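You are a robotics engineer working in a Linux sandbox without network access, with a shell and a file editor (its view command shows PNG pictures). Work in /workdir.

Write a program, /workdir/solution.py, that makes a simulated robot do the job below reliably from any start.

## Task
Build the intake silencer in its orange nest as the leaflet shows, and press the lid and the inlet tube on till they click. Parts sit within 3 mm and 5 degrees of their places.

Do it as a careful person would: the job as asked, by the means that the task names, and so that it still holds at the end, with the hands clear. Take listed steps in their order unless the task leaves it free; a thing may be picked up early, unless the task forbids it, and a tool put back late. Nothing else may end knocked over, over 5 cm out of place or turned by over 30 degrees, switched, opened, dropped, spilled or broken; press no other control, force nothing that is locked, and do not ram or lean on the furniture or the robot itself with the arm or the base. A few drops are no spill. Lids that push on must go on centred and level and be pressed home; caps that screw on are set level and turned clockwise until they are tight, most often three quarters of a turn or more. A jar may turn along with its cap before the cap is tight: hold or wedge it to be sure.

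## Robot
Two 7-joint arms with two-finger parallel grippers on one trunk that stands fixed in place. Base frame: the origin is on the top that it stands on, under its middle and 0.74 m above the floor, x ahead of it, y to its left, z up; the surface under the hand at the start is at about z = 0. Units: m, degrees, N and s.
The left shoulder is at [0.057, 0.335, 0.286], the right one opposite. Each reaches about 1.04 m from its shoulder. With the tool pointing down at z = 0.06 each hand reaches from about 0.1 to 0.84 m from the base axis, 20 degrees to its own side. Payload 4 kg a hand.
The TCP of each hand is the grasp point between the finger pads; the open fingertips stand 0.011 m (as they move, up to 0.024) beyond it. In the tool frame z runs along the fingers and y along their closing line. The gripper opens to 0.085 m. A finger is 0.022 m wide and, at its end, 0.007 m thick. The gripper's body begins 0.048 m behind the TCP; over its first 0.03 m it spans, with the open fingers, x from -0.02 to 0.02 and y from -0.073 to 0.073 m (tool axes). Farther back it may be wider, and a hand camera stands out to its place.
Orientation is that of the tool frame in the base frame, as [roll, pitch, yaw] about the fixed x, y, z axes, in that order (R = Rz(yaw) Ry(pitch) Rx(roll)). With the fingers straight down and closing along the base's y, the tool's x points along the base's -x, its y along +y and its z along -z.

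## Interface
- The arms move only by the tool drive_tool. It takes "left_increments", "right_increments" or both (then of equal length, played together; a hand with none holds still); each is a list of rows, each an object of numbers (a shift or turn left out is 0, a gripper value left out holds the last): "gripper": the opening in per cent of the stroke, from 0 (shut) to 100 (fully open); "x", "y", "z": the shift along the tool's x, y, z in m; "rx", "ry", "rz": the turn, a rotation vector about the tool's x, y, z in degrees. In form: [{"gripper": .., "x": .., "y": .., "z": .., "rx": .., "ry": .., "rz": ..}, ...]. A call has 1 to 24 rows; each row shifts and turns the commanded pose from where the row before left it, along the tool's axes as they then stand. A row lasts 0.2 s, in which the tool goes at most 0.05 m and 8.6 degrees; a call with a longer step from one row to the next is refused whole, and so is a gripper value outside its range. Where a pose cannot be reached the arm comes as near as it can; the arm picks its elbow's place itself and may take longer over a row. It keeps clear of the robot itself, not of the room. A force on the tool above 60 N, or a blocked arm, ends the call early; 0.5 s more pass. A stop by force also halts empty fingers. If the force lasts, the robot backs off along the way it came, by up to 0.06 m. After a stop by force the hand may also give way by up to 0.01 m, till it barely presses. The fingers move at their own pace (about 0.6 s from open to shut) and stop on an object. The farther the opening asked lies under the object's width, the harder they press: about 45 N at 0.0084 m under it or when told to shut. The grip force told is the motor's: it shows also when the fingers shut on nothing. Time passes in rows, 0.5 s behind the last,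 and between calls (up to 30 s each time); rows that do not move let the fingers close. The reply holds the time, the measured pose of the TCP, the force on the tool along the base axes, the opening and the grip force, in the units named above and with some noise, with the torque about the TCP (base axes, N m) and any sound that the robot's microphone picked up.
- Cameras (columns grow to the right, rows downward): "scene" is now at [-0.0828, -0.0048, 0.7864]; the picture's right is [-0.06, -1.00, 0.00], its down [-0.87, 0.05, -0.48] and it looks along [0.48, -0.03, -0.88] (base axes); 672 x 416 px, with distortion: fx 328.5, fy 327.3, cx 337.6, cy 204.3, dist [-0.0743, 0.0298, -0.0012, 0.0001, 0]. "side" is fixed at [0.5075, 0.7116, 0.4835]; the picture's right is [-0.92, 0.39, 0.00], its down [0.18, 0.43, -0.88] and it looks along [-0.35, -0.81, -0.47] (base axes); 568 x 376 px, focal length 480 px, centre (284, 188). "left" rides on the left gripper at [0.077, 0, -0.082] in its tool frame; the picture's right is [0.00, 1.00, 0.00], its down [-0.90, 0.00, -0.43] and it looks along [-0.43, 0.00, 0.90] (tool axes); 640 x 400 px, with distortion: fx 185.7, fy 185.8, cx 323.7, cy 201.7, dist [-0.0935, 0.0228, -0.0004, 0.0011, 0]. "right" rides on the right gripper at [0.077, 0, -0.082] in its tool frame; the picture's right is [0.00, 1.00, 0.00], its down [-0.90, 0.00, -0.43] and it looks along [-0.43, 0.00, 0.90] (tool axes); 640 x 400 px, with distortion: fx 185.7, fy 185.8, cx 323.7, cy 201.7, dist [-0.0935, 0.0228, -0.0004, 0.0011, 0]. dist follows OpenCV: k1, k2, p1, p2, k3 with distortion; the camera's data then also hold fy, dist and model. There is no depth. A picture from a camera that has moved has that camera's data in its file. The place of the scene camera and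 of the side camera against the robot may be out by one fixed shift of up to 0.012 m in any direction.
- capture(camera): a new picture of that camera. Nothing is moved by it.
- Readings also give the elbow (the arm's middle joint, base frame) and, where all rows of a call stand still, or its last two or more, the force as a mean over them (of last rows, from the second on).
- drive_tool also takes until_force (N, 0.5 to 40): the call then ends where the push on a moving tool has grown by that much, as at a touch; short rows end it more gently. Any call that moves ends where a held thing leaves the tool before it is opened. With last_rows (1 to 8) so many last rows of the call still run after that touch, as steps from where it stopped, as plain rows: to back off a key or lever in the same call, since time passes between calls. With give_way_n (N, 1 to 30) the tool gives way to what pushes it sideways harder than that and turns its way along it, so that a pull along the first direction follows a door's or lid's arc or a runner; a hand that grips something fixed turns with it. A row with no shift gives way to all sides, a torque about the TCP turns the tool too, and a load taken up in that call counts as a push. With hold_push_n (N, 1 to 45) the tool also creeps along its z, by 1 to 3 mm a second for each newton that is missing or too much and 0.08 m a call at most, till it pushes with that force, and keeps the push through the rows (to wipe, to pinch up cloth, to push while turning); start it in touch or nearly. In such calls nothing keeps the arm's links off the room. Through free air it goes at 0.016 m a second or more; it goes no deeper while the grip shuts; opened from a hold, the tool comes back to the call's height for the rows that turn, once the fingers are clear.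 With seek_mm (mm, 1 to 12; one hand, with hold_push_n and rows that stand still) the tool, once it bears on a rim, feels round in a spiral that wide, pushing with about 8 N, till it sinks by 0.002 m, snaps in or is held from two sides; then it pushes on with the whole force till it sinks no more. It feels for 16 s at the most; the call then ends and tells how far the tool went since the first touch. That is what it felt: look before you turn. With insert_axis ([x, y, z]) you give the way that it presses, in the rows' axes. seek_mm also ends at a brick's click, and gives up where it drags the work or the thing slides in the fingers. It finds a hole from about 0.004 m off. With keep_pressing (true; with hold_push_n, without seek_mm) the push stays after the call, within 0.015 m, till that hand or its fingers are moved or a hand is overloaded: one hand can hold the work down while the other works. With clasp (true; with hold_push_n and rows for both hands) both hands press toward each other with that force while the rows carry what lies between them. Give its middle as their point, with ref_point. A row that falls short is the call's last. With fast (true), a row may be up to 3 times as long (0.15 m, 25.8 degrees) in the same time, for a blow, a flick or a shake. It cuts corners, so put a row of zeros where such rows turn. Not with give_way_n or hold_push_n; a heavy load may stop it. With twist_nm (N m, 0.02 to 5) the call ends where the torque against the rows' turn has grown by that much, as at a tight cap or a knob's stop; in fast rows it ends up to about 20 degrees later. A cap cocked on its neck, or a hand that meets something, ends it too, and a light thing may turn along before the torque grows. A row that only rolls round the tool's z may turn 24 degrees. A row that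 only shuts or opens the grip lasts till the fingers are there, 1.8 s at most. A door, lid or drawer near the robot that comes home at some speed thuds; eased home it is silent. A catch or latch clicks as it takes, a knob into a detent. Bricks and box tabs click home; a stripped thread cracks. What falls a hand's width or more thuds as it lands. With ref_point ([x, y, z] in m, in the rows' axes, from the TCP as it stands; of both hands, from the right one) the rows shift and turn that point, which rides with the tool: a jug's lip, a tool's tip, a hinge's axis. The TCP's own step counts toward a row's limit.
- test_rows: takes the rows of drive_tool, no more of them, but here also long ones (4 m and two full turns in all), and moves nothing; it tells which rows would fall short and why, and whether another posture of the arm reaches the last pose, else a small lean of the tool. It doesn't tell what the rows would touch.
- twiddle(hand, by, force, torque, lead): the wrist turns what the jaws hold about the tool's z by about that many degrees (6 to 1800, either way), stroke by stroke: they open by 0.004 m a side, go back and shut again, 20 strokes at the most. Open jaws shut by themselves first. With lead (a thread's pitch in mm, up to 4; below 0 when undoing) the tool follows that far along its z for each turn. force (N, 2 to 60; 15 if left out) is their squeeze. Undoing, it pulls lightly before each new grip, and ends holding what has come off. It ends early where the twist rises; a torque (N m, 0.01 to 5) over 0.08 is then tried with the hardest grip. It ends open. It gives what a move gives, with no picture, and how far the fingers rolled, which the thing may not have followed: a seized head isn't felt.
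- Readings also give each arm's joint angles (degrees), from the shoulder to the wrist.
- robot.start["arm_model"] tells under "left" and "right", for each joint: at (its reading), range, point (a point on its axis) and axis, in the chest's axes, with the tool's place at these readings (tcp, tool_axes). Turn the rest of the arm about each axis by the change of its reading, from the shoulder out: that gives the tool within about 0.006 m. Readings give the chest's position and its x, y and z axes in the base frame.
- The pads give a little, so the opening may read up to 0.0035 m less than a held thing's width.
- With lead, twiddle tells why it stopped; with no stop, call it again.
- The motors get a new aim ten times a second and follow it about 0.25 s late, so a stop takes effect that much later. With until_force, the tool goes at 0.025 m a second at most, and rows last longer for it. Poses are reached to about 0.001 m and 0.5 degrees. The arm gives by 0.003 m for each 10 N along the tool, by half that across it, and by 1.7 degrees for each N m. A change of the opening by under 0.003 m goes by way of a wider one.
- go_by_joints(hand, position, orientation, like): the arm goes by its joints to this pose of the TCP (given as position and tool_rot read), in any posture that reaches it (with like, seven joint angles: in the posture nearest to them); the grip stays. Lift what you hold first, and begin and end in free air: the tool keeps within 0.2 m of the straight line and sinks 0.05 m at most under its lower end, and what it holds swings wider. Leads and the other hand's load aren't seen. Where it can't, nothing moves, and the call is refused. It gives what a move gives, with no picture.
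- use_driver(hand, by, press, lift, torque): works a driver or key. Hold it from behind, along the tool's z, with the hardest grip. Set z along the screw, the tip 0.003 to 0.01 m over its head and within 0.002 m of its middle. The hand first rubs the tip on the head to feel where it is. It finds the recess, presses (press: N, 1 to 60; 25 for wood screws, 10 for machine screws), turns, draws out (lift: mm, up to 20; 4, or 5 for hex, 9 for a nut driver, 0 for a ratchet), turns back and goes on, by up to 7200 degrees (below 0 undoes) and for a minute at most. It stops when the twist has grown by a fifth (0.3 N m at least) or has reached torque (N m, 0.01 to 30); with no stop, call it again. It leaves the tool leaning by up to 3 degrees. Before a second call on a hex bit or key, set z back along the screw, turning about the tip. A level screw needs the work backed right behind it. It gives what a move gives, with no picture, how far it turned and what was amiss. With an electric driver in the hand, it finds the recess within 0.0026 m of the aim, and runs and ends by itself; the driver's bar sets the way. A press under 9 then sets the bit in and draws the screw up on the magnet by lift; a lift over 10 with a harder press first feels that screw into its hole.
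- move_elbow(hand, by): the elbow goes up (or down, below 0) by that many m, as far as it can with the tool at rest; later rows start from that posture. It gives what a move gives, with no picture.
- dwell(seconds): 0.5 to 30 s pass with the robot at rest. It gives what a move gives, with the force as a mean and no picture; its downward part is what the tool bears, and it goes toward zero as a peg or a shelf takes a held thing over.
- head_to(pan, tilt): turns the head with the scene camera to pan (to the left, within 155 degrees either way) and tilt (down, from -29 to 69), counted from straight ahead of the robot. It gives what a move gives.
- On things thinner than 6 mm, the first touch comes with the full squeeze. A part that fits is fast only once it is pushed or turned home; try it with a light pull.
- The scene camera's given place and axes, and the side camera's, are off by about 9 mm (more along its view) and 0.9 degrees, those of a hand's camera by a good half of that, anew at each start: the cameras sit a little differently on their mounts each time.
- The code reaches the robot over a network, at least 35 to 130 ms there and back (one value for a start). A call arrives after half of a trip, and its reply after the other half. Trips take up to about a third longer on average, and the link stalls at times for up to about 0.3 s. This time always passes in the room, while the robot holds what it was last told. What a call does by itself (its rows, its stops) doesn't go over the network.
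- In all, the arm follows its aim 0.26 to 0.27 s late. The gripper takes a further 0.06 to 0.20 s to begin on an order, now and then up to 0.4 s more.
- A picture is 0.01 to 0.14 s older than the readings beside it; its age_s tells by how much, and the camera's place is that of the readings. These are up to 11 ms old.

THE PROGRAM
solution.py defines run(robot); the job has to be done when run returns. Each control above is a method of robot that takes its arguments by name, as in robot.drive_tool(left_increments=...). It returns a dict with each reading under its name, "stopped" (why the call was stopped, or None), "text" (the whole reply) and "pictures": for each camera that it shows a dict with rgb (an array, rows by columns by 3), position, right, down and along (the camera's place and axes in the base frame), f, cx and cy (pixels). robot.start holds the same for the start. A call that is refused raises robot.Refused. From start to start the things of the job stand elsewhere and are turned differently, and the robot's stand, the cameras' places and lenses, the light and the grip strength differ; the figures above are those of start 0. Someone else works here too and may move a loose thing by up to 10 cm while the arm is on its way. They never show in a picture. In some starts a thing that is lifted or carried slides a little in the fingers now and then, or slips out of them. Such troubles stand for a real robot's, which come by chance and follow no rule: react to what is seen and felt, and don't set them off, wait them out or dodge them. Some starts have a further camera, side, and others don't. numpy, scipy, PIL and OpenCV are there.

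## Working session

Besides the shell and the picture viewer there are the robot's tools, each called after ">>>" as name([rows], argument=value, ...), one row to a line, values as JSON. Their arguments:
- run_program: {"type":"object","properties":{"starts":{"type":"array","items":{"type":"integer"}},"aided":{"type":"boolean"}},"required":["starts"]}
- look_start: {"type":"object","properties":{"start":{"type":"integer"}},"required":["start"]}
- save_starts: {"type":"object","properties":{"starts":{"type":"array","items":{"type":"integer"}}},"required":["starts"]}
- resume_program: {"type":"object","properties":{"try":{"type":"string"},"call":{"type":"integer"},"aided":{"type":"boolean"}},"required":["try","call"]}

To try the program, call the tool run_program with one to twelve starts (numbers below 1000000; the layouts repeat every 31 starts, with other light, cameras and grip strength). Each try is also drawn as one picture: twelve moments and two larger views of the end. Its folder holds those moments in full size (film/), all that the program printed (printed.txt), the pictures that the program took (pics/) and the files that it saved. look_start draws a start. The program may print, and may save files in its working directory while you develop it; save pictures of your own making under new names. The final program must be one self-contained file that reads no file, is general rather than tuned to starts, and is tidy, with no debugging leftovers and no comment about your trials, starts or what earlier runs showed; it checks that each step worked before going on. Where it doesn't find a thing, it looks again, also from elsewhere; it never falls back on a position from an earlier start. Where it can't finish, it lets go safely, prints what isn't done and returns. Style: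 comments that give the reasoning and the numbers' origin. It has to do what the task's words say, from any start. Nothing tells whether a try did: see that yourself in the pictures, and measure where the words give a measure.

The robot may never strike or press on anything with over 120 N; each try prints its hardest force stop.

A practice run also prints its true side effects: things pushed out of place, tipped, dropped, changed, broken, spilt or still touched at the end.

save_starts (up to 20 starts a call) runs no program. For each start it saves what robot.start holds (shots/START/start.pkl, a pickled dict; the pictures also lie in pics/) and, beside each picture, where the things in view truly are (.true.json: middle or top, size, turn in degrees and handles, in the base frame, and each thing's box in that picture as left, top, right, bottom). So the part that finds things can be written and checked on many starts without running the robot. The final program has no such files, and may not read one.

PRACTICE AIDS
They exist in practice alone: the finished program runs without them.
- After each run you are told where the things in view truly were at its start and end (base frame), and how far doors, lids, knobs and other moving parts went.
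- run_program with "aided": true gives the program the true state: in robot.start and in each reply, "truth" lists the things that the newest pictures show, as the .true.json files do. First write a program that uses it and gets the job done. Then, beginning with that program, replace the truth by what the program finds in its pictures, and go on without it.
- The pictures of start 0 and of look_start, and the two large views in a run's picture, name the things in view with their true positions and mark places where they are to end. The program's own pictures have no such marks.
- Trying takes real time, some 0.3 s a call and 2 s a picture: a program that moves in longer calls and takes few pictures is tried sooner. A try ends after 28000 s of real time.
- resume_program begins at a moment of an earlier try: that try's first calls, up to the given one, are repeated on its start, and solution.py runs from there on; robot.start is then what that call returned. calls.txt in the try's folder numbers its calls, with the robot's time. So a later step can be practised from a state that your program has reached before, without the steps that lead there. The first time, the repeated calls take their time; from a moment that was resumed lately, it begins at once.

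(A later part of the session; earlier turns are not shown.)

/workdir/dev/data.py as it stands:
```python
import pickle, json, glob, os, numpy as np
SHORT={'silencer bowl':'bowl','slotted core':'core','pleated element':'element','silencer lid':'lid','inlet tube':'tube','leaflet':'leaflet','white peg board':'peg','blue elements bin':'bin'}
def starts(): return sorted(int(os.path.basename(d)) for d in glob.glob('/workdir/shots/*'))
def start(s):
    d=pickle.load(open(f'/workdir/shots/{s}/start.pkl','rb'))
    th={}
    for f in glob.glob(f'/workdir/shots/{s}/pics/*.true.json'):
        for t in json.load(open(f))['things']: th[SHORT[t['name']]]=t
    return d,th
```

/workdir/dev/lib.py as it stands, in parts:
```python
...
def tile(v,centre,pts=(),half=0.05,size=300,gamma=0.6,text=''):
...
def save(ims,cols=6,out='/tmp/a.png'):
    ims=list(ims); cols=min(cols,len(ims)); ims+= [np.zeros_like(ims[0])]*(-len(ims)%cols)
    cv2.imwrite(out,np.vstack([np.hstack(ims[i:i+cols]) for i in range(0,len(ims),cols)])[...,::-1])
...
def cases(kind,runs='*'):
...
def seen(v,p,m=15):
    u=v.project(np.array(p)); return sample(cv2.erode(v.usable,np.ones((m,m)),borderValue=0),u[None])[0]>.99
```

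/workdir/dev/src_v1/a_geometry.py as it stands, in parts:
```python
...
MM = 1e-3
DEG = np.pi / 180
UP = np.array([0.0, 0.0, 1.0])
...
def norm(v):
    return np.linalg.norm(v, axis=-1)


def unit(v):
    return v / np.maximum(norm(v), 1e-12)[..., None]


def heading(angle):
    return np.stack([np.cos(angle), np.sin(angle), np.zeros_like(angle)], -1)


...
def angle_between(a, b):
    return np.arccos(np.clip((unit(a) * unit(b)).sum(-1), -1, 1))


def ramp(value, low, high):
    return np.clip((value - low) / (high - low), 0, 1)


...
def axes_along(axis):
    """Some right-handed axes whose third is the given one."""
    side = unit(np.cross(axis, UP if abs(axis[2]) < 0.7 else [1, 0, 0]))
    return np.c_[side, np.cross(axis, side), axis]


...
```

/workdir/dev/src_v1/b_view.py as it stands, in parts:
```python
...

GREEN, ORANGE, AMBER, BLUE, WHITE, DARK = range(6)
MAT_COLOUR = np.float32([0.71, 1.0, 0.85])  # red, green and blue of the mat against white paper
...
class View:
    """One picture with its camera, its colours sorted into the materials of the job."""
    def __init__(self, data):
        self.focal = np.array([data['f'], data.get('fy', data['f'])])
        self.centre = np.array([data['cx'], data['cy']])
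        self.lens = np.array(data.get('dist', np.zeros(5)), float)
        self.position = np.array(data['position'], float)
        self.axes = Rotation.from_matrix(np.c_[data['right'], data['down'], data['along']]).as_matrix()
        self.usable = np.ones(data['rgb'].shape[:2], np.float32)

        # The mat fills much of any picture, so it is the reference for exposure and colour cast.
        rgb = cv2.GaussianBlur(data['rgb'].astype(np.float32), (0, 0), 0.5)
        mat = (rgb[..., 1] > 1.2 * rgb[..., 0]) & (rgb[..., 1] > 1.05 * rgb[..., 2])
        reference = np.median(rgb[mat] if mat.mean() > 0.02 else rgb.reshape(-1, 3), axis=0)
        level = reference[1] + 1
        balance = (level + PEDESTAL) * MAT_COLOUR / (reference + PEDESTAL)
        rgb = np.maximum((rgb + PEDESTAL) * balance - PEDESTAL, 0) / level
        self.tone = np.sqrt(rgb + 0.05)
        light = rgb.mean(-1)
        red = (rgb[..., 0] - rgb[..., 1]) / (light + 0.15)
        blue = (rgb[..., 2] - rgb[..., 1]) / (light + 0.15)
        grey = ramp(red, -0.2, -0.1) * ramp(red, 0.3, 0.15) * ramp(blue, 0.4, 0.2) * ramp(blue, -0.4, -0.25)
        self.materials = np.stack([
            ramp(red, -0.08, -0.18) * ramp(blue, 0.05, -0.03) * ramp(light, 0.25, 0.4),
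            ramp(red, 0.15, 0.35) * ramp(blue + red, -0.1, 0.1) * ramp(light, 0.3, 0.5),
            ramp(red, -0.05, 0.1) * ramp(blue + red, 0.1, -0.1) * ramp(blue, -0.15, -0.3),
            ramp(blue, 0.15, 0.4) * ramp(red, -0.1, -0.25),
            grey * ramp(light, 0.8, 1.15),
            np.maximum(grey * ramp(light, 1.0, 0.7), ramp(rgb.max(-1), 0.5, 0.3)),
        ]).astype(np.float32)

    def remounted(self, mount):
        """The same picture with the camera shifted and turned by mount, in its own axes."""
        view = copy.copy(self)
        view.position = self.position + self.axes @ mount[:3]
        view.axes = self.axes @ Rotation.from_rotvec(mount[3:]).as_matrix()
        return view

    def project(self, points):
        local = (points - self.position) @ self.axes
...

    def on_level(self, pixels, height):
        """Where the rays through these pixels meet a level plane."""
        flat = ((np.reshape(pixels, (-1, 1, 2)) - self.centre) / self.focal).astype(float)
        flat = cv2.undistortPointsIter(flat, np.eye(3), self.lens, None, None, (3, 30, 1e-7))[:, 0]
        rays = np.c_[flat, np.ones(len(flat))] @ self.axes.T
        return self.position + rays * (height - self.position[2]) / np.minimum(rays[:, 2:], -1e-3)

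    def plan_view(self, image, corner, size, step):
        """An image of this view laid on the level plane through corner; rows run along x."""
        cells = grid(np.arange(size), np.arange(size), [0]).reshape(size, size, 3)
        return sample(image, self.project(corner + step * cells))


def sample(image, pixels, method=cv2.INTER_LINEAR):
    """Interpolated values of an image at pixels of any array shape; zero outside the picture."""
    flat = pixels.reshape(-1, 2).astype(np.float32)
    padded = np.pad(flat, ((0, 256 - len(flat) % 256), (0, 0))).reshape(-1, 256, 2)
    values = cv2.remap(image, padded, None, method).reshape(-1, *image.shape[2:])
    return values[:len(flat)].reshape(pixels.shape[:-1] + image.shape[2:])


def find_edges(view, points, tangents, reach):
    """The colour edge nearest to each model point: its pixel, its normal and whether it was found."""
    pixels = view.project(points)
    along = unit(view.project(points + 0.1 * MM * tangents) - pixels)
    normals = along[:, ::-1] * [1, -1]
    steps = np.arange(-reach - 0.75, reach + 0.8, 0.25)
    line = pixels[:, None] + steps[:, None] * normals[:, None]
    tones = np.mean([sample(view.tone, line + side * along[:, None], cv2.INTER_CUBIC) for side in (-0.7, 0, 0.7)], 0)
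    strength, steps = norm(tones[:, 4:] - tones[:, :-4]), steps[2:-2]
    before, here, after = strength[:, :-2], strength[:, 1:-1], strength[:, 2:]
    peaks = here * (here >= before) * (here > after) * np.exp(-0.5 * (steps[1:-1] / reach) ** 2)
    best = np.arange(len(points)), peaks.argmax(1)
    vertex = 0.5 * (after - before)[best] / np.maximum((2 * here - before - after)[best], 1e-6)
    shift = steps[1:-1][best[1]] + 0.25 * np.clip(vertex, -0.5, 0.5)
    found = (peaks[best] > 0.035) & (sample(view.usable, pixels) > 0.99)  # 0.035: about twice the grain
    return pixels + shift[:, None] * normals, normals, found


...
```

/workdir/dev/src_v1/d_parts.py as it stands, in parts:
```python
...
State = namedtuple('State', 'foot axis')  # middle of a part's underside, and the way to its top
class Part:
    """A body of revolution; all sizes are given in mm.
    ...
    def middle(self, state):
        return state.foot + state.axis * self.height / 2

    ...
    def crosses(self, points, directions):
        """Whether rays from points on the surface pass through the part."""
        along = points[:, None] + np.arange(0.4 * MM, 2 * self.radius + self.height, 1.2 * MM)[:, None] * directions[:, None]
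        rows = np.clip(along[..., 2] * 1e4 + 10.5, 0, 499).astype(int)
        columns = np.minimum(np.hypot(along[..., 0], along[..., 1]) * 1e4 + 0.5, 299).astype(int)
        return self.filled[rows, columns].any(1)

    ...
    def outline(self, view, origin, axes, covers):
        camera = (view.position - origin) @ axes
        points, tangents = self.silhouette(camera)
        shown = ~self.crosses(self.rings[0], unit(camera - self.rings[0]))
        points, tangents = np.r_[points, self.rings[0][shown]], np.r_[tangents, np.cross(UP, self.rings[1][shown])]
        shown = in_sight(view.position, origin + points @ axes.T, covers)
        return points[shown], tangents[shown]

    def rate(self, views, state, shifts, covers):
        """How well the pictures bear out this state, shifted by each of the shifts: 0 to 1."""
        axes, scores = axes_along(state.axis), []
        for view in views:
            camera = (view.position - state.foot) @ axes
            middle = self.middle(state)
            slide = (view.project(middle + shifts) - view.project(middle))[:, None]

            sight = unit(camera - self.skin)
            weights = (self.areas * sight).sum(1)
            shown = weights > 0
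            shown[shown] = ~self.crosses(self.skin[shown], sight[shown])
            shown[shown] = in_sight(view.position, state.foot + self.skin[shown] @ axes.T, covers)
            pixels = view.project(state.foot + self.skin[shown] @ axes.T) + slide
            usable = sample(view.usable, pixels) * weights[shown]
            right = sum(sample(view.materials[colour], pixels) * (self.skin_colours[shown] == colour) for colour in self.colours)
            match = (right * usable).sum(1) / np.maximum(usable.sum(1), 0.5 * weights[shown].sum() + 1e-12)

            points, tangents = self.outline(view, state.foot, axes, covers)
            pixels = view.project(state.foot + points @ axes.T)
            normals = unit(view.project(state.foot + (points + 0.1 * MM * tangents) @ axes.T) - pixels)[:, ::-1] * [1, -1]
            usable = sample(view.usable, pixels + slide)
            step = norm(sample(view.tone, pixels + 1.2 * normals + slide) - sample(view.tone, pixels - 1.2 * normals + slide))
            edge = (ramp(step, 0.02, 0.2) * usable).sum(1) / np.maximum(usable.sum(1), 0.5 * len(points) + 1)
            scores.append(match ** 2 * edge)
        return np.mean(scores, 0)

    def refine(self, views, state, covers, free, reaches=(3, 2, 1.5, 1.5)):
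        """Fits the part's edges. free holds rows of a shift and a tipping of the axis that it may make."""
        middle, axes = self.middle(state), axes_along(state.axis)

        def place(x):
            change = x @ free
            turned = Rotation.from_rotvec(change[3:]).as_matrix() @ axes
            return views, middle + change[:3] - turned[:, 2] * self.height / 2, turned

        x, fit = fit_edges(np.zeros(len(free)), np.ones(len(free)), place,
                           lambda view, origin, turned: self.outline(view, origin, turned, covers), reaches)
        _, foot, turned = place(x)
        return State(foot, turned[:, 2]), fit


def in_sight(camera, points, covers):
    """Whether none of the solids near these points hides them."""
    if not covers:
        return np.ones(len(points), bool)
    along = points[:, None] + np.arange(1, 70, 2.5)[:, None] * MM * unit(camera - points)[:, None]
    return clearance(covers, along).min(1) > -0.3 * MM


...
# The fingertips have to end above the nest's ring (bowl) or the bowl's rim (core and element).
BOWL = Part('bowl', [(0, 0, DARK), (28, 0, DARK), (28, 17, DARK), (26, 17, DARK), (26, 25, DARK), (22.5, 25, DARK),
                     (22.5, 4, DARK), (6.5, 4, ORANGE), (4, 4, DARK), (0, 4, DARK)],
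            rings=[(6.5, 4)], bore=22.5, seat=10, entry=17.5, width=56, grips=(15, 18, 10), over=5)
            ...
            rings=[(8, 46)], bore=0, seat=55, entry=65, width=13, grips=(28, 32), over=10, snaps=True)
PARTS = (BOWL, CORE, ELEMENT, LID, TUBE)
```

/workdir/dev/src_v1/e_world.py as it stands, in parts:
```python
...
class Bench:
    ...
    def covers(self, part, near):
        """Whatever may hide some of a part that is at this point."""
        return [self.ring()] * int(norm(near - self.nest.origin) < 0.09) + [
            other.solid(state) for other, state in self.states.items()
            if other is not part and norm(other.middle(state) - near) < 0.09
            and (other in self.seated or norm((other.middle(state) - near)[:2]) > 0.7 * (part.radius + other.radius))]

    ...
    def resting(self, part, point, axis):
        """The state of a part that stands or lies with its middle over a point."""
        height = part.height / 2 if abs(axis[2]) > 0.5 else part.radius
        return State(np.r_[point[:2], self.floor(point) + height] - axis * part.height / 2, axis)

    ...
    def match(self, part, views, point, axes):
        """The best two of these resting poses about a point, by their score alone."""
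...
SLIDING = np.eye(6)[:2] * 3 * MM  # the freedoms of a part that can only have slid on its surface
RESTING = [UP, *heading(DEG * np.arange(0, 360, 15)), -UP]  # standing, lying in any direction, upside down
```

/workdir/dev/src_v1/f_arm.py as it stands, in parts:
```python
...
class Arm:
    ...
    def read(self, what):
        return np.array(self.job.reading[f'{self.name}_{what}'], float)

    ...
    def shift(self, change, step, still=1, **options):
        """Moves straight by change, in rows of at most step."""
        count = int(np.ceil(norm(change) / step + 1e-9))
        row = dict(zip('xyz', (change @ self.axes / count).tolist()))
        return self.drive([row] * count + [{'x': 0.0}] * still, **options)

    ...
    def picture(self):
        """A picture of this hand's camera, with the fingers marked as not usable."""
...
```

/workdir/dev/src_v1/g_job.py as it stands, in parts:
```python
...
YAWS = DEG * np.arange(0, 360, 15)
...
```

View /tmp/a.png

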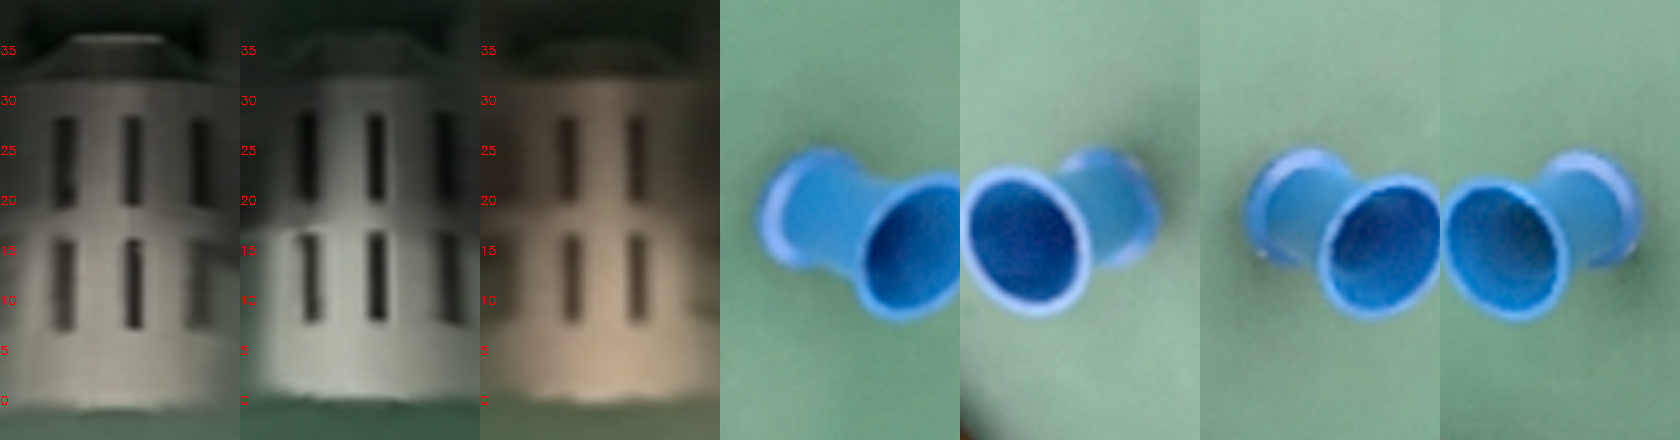

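```bash
cd /workdir; cat > dev/ringfit.py <<'EOF'
exec(open('/workdir/dev/lib.py').read())
RINGS={'bowl':[(28,0),(28,18),(25,25),(22.3,25),(6.5,4.5),(5,4.5),(10,7.5),(8.5,7.5)],'core':[(8,0),(8,32),(5,36)],
 'element':[(21,0),(21,31),(11,31),(11,3),(21,3),(21,28)],'lid':[(28,0),(28,28),(27,29),(21,29),(17,29),(8.5,37),(5.3,37)],'tube':[(4.8,0),(8,10),(8,12),(7,46),(6,46)]}
P2={'bowl':[(5,0),(28,0),(28,18),(25,18),(25,25),(22.3,25),(22.3,4),(10,4),(10,7.5),(8.5,7.5),(8.5,4.5),(5,4.5)],'core':[(0,0),(8,0),(8,32),(5,36),(0,36)],
 'element':[(11,0),(21,0),(21,31),(11,31)],'lid':[(26,0),(28,0),(28,28),(27,29),(8.5,29),(8.5,37),(5.3,37),(5.3,27),(26,27)],'tube':[(4,0),(4.8,0),(4.8,10),(8,10),(8,12),(6.5,12),(7,46),(6,46),(6,12)]}
M={n:Part(n,[(*c,DARK) for c in P2[n]],RINGS[n],0,0,0,0,(1,),0) for n in P2}
data={n:[] for n in M}; done={}
for c,b,vs in cases('close'):
    for name,part in M.items():
        t=c['truth'].get(name)
        if t is None or t['tilt']>3 or name in c['seated'] or t['centre'][2]>part.height/2+.002 or norm((t['centre']-c['centre'])[:2])>.13: continue
        use=[v for v in vs if seen(v,t['centre'],41) and norm(v.position-t['centre'])<.2]
        key=(c['run'],name,tuple(t['centre'])); 
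        if len(use)<2 or done.get(key,0)>1: continue
        done[key]=done.get(key,0)+1
        st,f=part.refine(use,b.resting(part,np.array(t['centre']),UP),[],SLIDING); data[name]+=[(v,st.foot) for v in use]
        print(name,np.round((st.foot-t['centre'])[:2]*1e3,1),round(f,2),end='; ')
for c,b,vs in cases('hover'):
    name=c['part']; t=c['truth'][name]; st=State(*c['state'])
    if t['tilt']<3 and norm(M[name].middle(st)-t['centre'])<.002: data[name].append((vs[0],st.foot))
print()
for name,part in M.items():
    print(name,len(data[name]))
    for r0,z0 in RINGS[name]:
        x=np.array([r0,z0])*MM
        for it in range(3):
            A=[];B=[];tot=0
            for v,foot in data[name]:
                o=heading(np.linspace(0,2*np.pi,48,endpoint=False)); p0=r0*MM*o+z0*MM*UP
                o=o[~part.crosses(p0,unit(v.position-foot-p0))]; 
                if not len(o): continue
                P=foot+x[0]*o+x[1]*UP; px,n,f=find_edges(v,P,np.cross(UP,o),1.2); u=v.project(P); tot+=(sample(v.usable,u)>.99).sum()
                A.append(np.c_[((v.project(P+MM*o)-u)*n).sum(1),((v.project(P+MM*UP)-u)*n).sum(1)][f]); B.append(((px-u)*n).sum(1)[f])
            A=np.concatenate(A);B=np.concatenate(B); d=least_squares(lambda d:np.r_[A@d-B,3*d],[0,0],loss='soft_l1',f_scale=.3).x; x=x+d*MM
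        print('  ',(r0,z0),'->',np.round(x/MM,2),'found %.2f'%(len(B)/tot),'rms %.2f'%np.median(abs(B-A@d)),'sd',np.round(np.sqrt(np.diag(np.linalg.inv(A.T@A/len(A)))),1))
EOF
python3 dev/ringfit.py
```

```text
tube [ 0.6 -0.3] 0.62; bowl [0.2 0.1] 0.63; tube [0.4 0.1] 0.53; bowl [0.5 0. ] 0.61; bowl [0.1 0. ] 0.6; bowl [-0.2  0. ] 0.56; lid [-0.3  0.7] 0.58; lid [0.6 0.3] 0.7; element [ 0.2 -0.3] 0.56; core [ 0.2 -0.6] 0.78; bowl [-0.1  0.1] 0.69; bowl [ 0.5 -0.1] 0.55; bowl [0.1 0.4] 0.52; core [0.2 0.5] 0.75; core [-0.2  0.9] 0.79; core [-0.4  1. ] 0.7; core [0.  0.4] 0.72; element [-0.5  0.3] 0.68; bowl [-0.1 -0.1] 0.77; core [0.3 0.2] 0.62; core [0.2 0.1] 0.61; tube [ 0.3 -0.3] 0.48; tube [-0.6 -0.6] 0.55; bowl [-1.  -0.3] 0.68; bowl [-0.5  0.3] 0.72; bowl [-0.7  0.1] 0.7; element [0.1 0.3] 0.59; lid [0.5 0.1] 0.56; bowl [-0.1  1.3] 0.67; bowl [-0.2  1.4] 0.72; element [0.1 0.4] 0.6; lid [0.1 0.9] 0.73; tube [-0.1  1.1] 0.49; tube [0.1 0.4] 0.54; bowl [-0.2 -0.1] 0.63; tube [-0.1 -0.8] 0.46; core [-0.2 -0.1] 0.68; tube [-0.4 -0.3] 0.49; element [-0.4 -0.4] 0.53; element [-0.8  0.1] 0.6; lid [-0.5 -0.8] 0.6; lid [-0.7 -0.3] 0.64; bowl [ 0.2 -0.1] 0.65; core [0.  0.1] 0.8; core [-0.  -0.1] 0.7; 
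bowl 39
   (28, 0) -> [27.83  0.74] found 0.95 rms 0.24 sd [1.1 6.3]
   (28, 18) -> [27.76 17.96] found 0.94 rms 0.29 sd [0.7 2.6]
   (25, 25) -> [25.1  23.94] found 0.82 rms 0.42 sd [0.7 2. ]
   (22.3, 25) -> [22.42 24.34] found 0.96 rms 0.34 sd [0.7 2. ]
   (6.5, 4.5) -> [6.51 3.86] found 0.97 rms 0.34 sd [0.7 2.6]
   (5, 4.5) -> [4.83 3.82] found 0.99 rms 0.35 sd [0.7 2.6]
   (10, 7.5) -> [10.32  8.67] found 0.94 rms 0.33 sd [0.7 2.5]
   (8.5, 7.5) -> [8.9  7.72] found 0.86 rms 0.45 sd [0.7 2.5]
core 55
   (8, 0) -> [7.99 0.92] found 0.90 rms 0.30 sd [1.3 5. ]
   (8, 32) -> [ 8.1  32.06] found 0.96 rms 0.30 sd [0.7 1.9]
   (5, 36) -> [ 4.74 36.54] found 0.65 rms 0.43 sd [0.7 1.8]
element 16
   (21, 0) -> [20.71  0.71] found 0.99 rms 0.30 sd [1.1 5.7]
   (21, 31) -> [20.94 30.09] found 0.96 rms 0.31 sd [0.7 2. ]
   (11, 31) -> [11.32 31.32] found 0.95 rms 0.32 sd [0.7 2. ]
   (11, 3) -> [11.72  3.08] found 0.99 rms 0.24 sd [1.9 5.6]
   (21, 3) -> [20.79  1.38] found 0.98 rms 0.30 sd [1.1 5.8]
   (21, 28) -> [20.83 29.02] found 0.97 rms 0.31 sd [0.8 3.7]
lid 16
   (28, 0) -> [27.98  0.74] found 0.91 rms 0.24 sd [1.1 6.6]
   (28, 28) -> [27.93 27.01] found 0.93 rms 0.29 sd [0.7 1.9]
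   (27, 29) -> [26.77 29.2 ] found 0.85 rms 0.47 sd [0.7 1.9]
   (21, 29) -> [21.01 29.17] found 0.74 rms 0.25 sd [0.7 1.8]
   (17, 29) -> [16.84 29.28] found 0.76 rms 0.27 sd [0.7 1.8]
   (8.5, 37) -> [ 8.46 36.15] found 0.72 rms 0.39 sd [0.6 1.7]
   (5.3, 37) -> [ 5.53 36.7 ] found 0.82 rms 0.45 sd [0.6 1.7]
tube 19
   (4.8, 0) -> [4.42 0.68] found 0.80 rms 0.30 sd [1.  2.3]
   (8, 10) -> [8.04 9.82] found 0.89 rms 0.32 sd [1.  2.9]
   (8, 12) -> [ 8.1  12.24] found 0.85 rms 0.32 sd [0.8 2.2]
   (7, 46) -> [ 6.69 45.64] found 0.99 rms 0.38 sd [0.7 1.2]
   (6, 46) -> [ 6.69 45.64] found 0.98 rms 0.37 sd [0.7 1.2]
```

```bash
cd /workdir; cat > /tmp/s.py <<'EOF'
exec(open('/workdir/dev/lib.py').read())
F={'lid top':('lid',13,29),'lid top2':('lid',24,29),'lid hole':('lid',2,36),'bowl floor':('bowl',15,4),'bowl mouth':('bowl',17,25),'brass':('bowl',5.7,4),'elem cap':('element',16,31),'elem mouth':('element',7,31),'core top':('core',3,36),'core cone':('core',6.5,34),'tube mouth':('tube',3,46)}
def stat(v,t,r,z):
    foot=np.array(t['centre'])-[0,0,t['size'][2]/2]
    u=v.project(foot+r*MM*heading(YAWS)+z*MM*UP); rgb=sample(v.tone,u)**2-.05; L=rgb.mean(-1)
    return np.median(np.c_[L,(rgb[:,0]-rgb[:,1])/(L+.15),(rgb[:,2]-rgb[:,1])/(L+.15)],0)
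out={}
for c,b,vs in cases('close'):
    for k,(n,r,z) in F.items():
        t=c['truth'].get(n)
        if t and t['tilt']<3 and n not in c['seated']:
            out.setdefault(k,[]).extend(stat(v,t,r,z) for v in vs if seen(v,t['centre'],31) and norm(v.position-t['centre'])<.28)
for k,a in out.items(): a=np.array(a); print(f'{k:11s}',len(a),*[np.round(np.percentile(a[:,i],[0,10,50,90,100]),2) for i in range(3)])
ims=[]
for s in list(range(0,31,2))[:16]:
    d,th=start(s); v=View(d['pictures']['scene']); v.rgb=d['pictures']['scene']['rgb']
    for n in ('bowl','lid','element','core','tube'):
        if n in th: ims.append(tile(v,np.array(th[n]['centre']),half=.06,size=150,text=f'{s}'))
        else: ims.append(np.zeros((150,150,3),np.uint8))
save(ims,10)
EOF
python3 /tmp/s.py
```

```text
lid top     52 [0.19 0.25 0.47 0.79 0.92] [-0.1  -0.1  -0.05  0.    0.02] [-0.   -0.    0.02  0.06  0.09]
lid top2    52 [0.25 0.31 0.56 0.87 1.03] [-0.11 -0.1  -0.05 -0.    0.01] [-0.03 -0.01  0.02  0.05  0.07]
lid hole    52 [0.01 0.01 0.02 0.09 0.34] [-0.4  -0.11 -0.06 -0.02  0.02] [-0.13 -0.01  0.04  0.1   0.18]
bowl floor  68 [0.01 0.06 0.1  0.29 0.8 ] [-0.12 -0.11 -0.07 -0.01  0.08] [-0.05 -0.01  0.02  0.05  0.07]
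bowl mouth  68 [-0.05  0.02  0.04  0.08  0.16] [-0.13 -0.12 -0.05  0.14  0.21] [-0.08 -0.05  0.01  0.06  0.16]
brass       68 [0.06 0.2  0.36 0.68 1.46] [-0.12 -0.01  0.11  0.18  0.33] [-0.45 -0.41 -0.34 -0.04  0.02]
elem cap    82 [-0.05  0.31  0.39  0.47  0.53] [-0.13 -0.11 -0.04 -0.01  0.01] [-0.04 -0.01  0.01  0.03  0.06]
elem mouth  82 [-0.05  0.13  0.28  0.4   0.46] [-0.14  0.12  0.22  0.31  0.42] [-0.65 -0.54 -0.5  -0.35  0.  ]
core top    118 [1.44 1.54 1.66 1.91 2.12] [-0.09 -0.07 -0.03  0.01  0.04] [-0.08 -0.06 -0.05 -0.03  0.01]
core cone   118 [1.19 1.34 1.43 1.55 1.71] [-0.1  -0.09 -0.04 -0.    0.04] [-0.09 -0.08 -0.06 -0.04 -0.01]
tube mouth  75 [0.16 0.2  0.31 0.48 0.59] [-0.63 -0.61 -0.48 -0.36 -0.28] [0.73 0.85 0.91 0.98 1.06]
```

View /tmp/a.png

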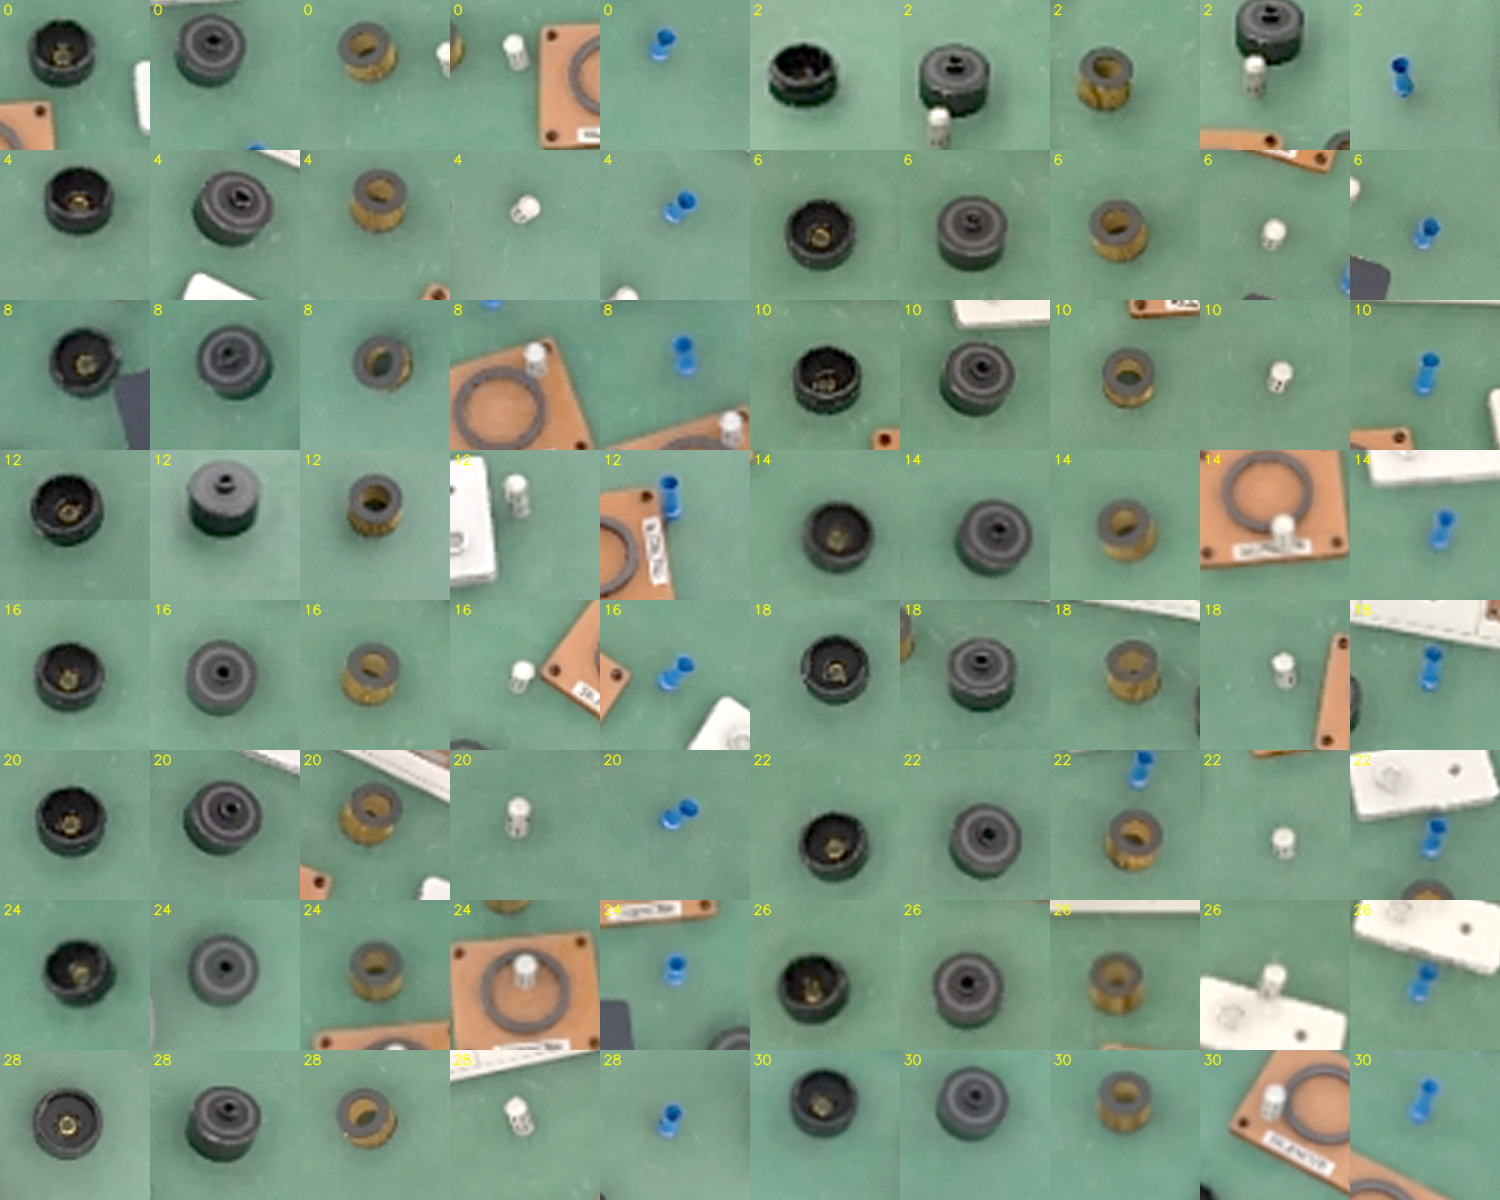

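```bash
cd /workdir; python3 - <<'EOF'
import re
def sub(f,a,b):
    s=open(f).read(); assert s.count(a)==1,(f,a,s.count(a)); open(f,'w').write(s.replace(a,b))
f='src/b_view.py'
sub(f,"GREEN, ORANGE, AMBER, BLUE, WHITE, DARK = range(6)","GREEN, ORANGE, AMBER, BLUE, WHITE, DARK, GREY, BLACK = range(8)")
sub(f,"""ramp(rgb.max(-1), 0.5, 0.3)),
        ]).astype(np.float32)
""","""ramp(rgb.max(-1), 0.5, 0.3)),
            grey * ramp(light, 0.12, 0.22),
            ramp(light, 0.3, 0.15),
        ]).astype(np.float32)

        # The direction of the edge at each pixel, as cosine and sine of twice its normal's angle. Slopes
        # under 0.02 a pixel fade out: those are grain and soft shadows.
        dx, dy = (cv2.Sobel(self.tone, -1, *order, scale=1 / 8) for order in ((1, 0), (0, 1)))
        xx, yy, xy = (cv2.GaussianBlur((a * b).sum(-1), (0, 0), 0.6) for a, b in ((dx, dx), (dy, dy), (dx, dy)))
        self.edges = np.stack([xx - yy, 2 * xy], -1) / (xx + yy + 0.02 ** 2)[..., None]
""")
s=open(f).read(); a=s.index("    def on_level"); b=s.index("    def plan_view")
s=s[:a]+'''    def project_lines(self, points, tangents):
        """Pixels of points on some lines, and the lines' normals in the picture."""
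        pixels = self.project(points)
        return pixels, unit(self.project(points + 0.1 * MM * tangents) - pixels)[:, ::-1] * [1, -1]

    def edge_along(self, pixels, normals):
        """1 where a clear edge has this normal, -1 where one runs across, about 0 elsewhere."""
        x, y = normals.T
        return (sample(self.edges, pixels) * np.c_[x * x - y * y, 2 * x * y]).sum(-1)

'''+s[b:]; open(f,'w').write(s)
sub(f,"""    pixels = view.project(points)
    along = unit(view.project(points + 0.1 * MM * tangents) - pixels)
    normals = along[:, ::-1] * [1, -1]
""","""    pixels, normals = view.project_lines(points, tangents)
    along = normals[:, ::-1] * [-1, 1]
""")
sub(f,"""    found = (peaks[best] > 0.035) & (sample(view.usable, pixels) > 0.99)  # 0.035: about twice the grain
    return pixels + shift[:, None] * normals, normals, found
""","""    edges = pixels + shift[:, None] * normals
    clear = (peaks[best] > 0.035) & (view.edge_along(edges, normals) > 0.2)  # 0.035: about twice the grain
    return edges, normals, clear & (sample(view.usable, pixels) > 0.99)
""")
f='src/d_parts.py'
s=open(f).read(); a=s.index("    def rate("); b=s.index("    def refine(")
s=s[:a]+'''    def rate(self, views, state, shifts, covers):
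        """How well colours and edges bear out this state, shifted by each of the shifts: 0 to 1.

        Each material counts the same, however small its faces: the brass ring tells the bowl from the lid.
        """
        axes, middle = axes_along(state.axis), self.middle(state)
        sums = np.zeros((3, 1 + len(self.colours), len(shifts)))  # what fits, what shows, what might show
        for view in views:
            slide = (view.project(middle + shifts) - view.project(middle))[:, None]
            points, tangents = self.outline(view, state.foot, axes, covers)
            pixels, normals = view.project_lines(state.foot + points @ axes.T, tangents @ axes.T)
            samples = [(view.edge_along(pixels + slide, normals), pixels, np.ones(len(pixels)))]

            sight = unit((view.position - state.foot) @ axes - self.skin)
            weights = (self.areas * sight).sum(1)
            shown = weights > 0
            shown[shown] = ~self.crosses(self.skin[shown], sight[shown])
            shown[shown] = in_sight(view.position, state.foot + self.skin[shown] @ axes.T, covers)
            for colour in self.colours:
                group = shown & (self.skin_colours == colour)
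                pixels = view.project(state.foot + self.skin[group] @ axes.T)
                samples.append((sample(view.materials[colour], pixels + slide), pixels, weights[group] / MM ** 2))
            for i, (values, pixels, weights) in enumerate(samples):
                usable = sample(view.usable, pixels + slide) * weights
                sums[:, i] += (values * usable).sum(1), usable.sum(1), np.full(len(shifts), weights.sum())
        fits, shows, might = sums
        shares = np.clip((fits + 0.5) / (np.maximum(shows, 0.35 * might) + 1), 0.02, 1)  # what is hidden counts a half
        return np.sqrt(shares[0] * np.exp(np.log(shares[1:]).mean(0)))

'''+s[b:]
a=s.index("BOWL = Part("); b=s.index("PARTS = (")
s=s[:a]+'''BOWL = Part('bowl', [(4.8, 0, DARK), (28, 0, DARK), (28, 18, DARK), (25, 18, DARK), (25, 24.5, DARK), (22.4, 24.5, BLACK),
                     (22.4, 4, DARK), (10.3, 4, DARK), (10.3, 8, DARK), (8.7, 8, DARK), (8.7, 4, DARK), (6.5, 4, AMBER), (4.8, 4, DARK)],
            rings=[(6.5, 4), (4.8, 4), (22.4, 24.5)], bore=22.4, seat=10, entry=17.5, width=56, grips=(15, 18, 10), over=5)
CORE = Part('core', [(0, 0, GREY), (8, 0, GREY), (8, 32, WHITE), (5, 36, WHITE), (0, 36, GREY)],
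            rings=[(8, 32)], bore=0, seat=14, entry=20, width=16, grips=(26, 29, 18), over=6)
ELEMENT = Part('element', [(11.3, 0, GREY), (21, 0, GREY), (21, 2, AMBER), (21, 29, GREY), (21, 30.5, GREY),
                           (11.3, 30.5, GREY), (11.3, 29, AMBER), (11.3, 2, GREY)],
               rings=[(21, 29), (21, 0), (11.3, 30.5), (11.3, 2)], bore=11.3, seat=14, entry=35, width=42, grips=(28, 31, 16), over=4.5)
LID = Part('lid', [(26, 0, DARK), (28, 0, DARK), (28, 27.2, GREY), (26.5, 29.2, GREY), (8.5, 29.2, DARK), (8.5, 36.5, GREY),
                   (5.4, 36.5, BLACK), (5.4, 27, DARK), (26, 27, DARK)],
           rings=[(17, 29.2), (21, 29.2), (5.4, 36.5)], bore=0, seat=28, entry=37, width=56, grips=(17, 20), over=7, snaps=True)
TUBE = Part('tube', [(0, 0, BLUE), (4.5, 0, BLUE), (4.5, 10, BLUE), (8, 10, BLUE), (8, 12, BLUE), (6.7, 12, BLUE),
                     (6.7, 46, BLUE), (0, 46, BLUE)],
            rings=[(6.5, 46)], bore=0, seat=55, entry=65, width=13, grips=(28, 32), over=10, snaps=True)
'''+s[b:]; open(f,'w').write(s)
EOF
cat > dev/t_score.py <<'EOF'
exec(open('/workdir/dev/lib.py').read())
# scores of the true upright hypothesis, and of wrong hypotheses on the same spot
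res={}; done={}
Z=np.zeros((1,3))
for c,b,vs in cases('close'):
    for part in PARTS:
        t=c['truth'].get(part.name)
        if t is None or t['tilt']>3 or part in b.seated or norm((t['centre']-c['centre'])[:2])>.06: continue
        key=(c['run'],part.name,tuple(t['centre']))
        if done.get(key,0)>1: continue
        done[key]=done.get(key,0)+1
        p=np.array(t['centre']); b.states={}
        hyp=[(part,'up',[UP]),(part,'inv',[-UP]),(part,'lying',RESTING[1:-1:2])]+[(o,'as '+o.name,[UP]) for o in (BOWL,LID,ELEMENT) if o is not part and part in (BOWL,LID,ELEMENT)]
        for o,name,axes in hyp:
            f=b.match(o,vs,p,axes)[0]; cov=b.covers(o,p); st,fit=o.refine(vs,f.state,cov,SLIDING)
            res.setdefault((part.name,name),[]).append((f.score,o.rate(vs,st,Z,cov)[0],fit))
            if name=='up':
                fr,_=o.refine(vs,st,cov,np.diag([5*MM]*3+[10*DEG]*3))
                res.setdefault((part.name,'bias'),[]).append(((fr.foot-st.foot)[2]/MM,angle_between(fr.axis,UP)/DEG,norm((st.foot-p)[:2])/MM))
for k,a in res.items(): a=np.array(a); print(f'{str(k):28s}',len(a),*[np.round(np.percentile(a[:,i],[0,50,100]),2) for i in range(3)])
EOF
time python3 dev/t_score.py
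```

```text
('core', 'up')               16 [0.64 0.84 0.91] [0.7  0.85 0.91] [0.65 0.79 0.89]
('core', 'bias')             16 [-0.25  0.52  1.37] [0.16 0.42 1.21] [0.04 0.59 1.11]
('core', 'inv')              16 [0.55 0.64 0.71] [0.61 0.66 0.7 ] [0.36 0.58 0.67]
('core', 'lying')            16 [0.29 0.33 0.43] [0.25 0.31 0.42] [0.13 0.19 0.24]
('bowl', 'up')               16 [0.31 0.89 0.93] [0.33 0.91 0.93] [0.57 0.74 0.87]
('bowl', 'bias')             16 [-2.03 -0.44  0.47] [0.31 0.83 1.76] [0.08 0.46 1.35]
('bowl', 'inv')              16 [0.44 0.54 0.63] [0.46 0.54 0.63] [0.21 0.34 0.46]
('bowl', 'lying')            16 [0.37 0.43 0.51] [0.31 0.41 0.51] [0.11 0.19 0.33]
('bowl', 'as lid')           16 [0.24 0.51 0.64] [0.25 0.5  0.62] [0.14 0.27 0.52]
('bowl', 'as element')       16 [0.16 0.24 0.29] [0.15 0.21 0.29] [0.13 0.24 0.41]
('lid', 'up')                9 [0.55 0.78 0.84] [0.54 0.82 0.85] [0.35 0.7  0.83]
('lid', 'bias')              9 [-0.49  0.08  1.9 ] [0.12 0.42 0.95] [0.37 0.77 0.93]
('lid', 'inv')               9 [0.47 0.49 0.52] [0.46 0.5  0.53] [0.19 0.25 0.35]
('lid', 'lying')             9 [0.41 0.48 0.6 ] [0.33 0.46 0.59] [0.11 0.17 0.31]
('lid', 'as bowl')           9 [0.21 0.24 0.28] [0.2  0.24 0.28] [0.16 0.23 0.34]
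('lid', 'as element')        9 [0.24 0.25 0.28] [0.23 0.25 0.29] [0.17 0.26 0.47]
('element', 'up')            5 [0.79 0.83 0.85] [0.82 0.86 0.87] [0.5  0.58 0.68]
('element', 'bias')          5 [-0.82  1.09  1.58] [0.17 0.59 1.55] [0.36 0.63 0.72]
('element', 'inv')           5 [0.77 0.82 0.83] [0.8  0.85 0.85] [0.56 0.61 0.63]
('element', 'lying')         5 [0.3  0.33 0.35] [0.3  0.3  0.33] [0.16 0.17 0.18]
('element', 'as bowl')       5 [0.21 0.26 0.3 ] [0.18 0.25 0.3 ] [0.09 0.12 0.14]
('element', 'as lid')        5 [0.32 0.37 0.38] [0.29 0.36 0.39] [0.1  0.18 0.22]
('tube', 'up')               3 [0.85 0.87 0.88] [0.87 0.88 0.88] [0.69 0.69 0.72]
('tube', 'bias')             3 [-0.21  0.24  0.28] [0.16 0.28 0.62] [0.53 0.56 1.49]
('tube', 'inv')              3 [0.62 0.63 0.65] [0.63 0.64 0.64] [0.35 0.38 0.44]
('tube', 'lying')            3 [0.33 0.35 0.35] [0.32 0.34 0.35] [0.14 0.17 0.17]
real	1m45.060s
user	1m40.006s
sys	0m1.036s
```

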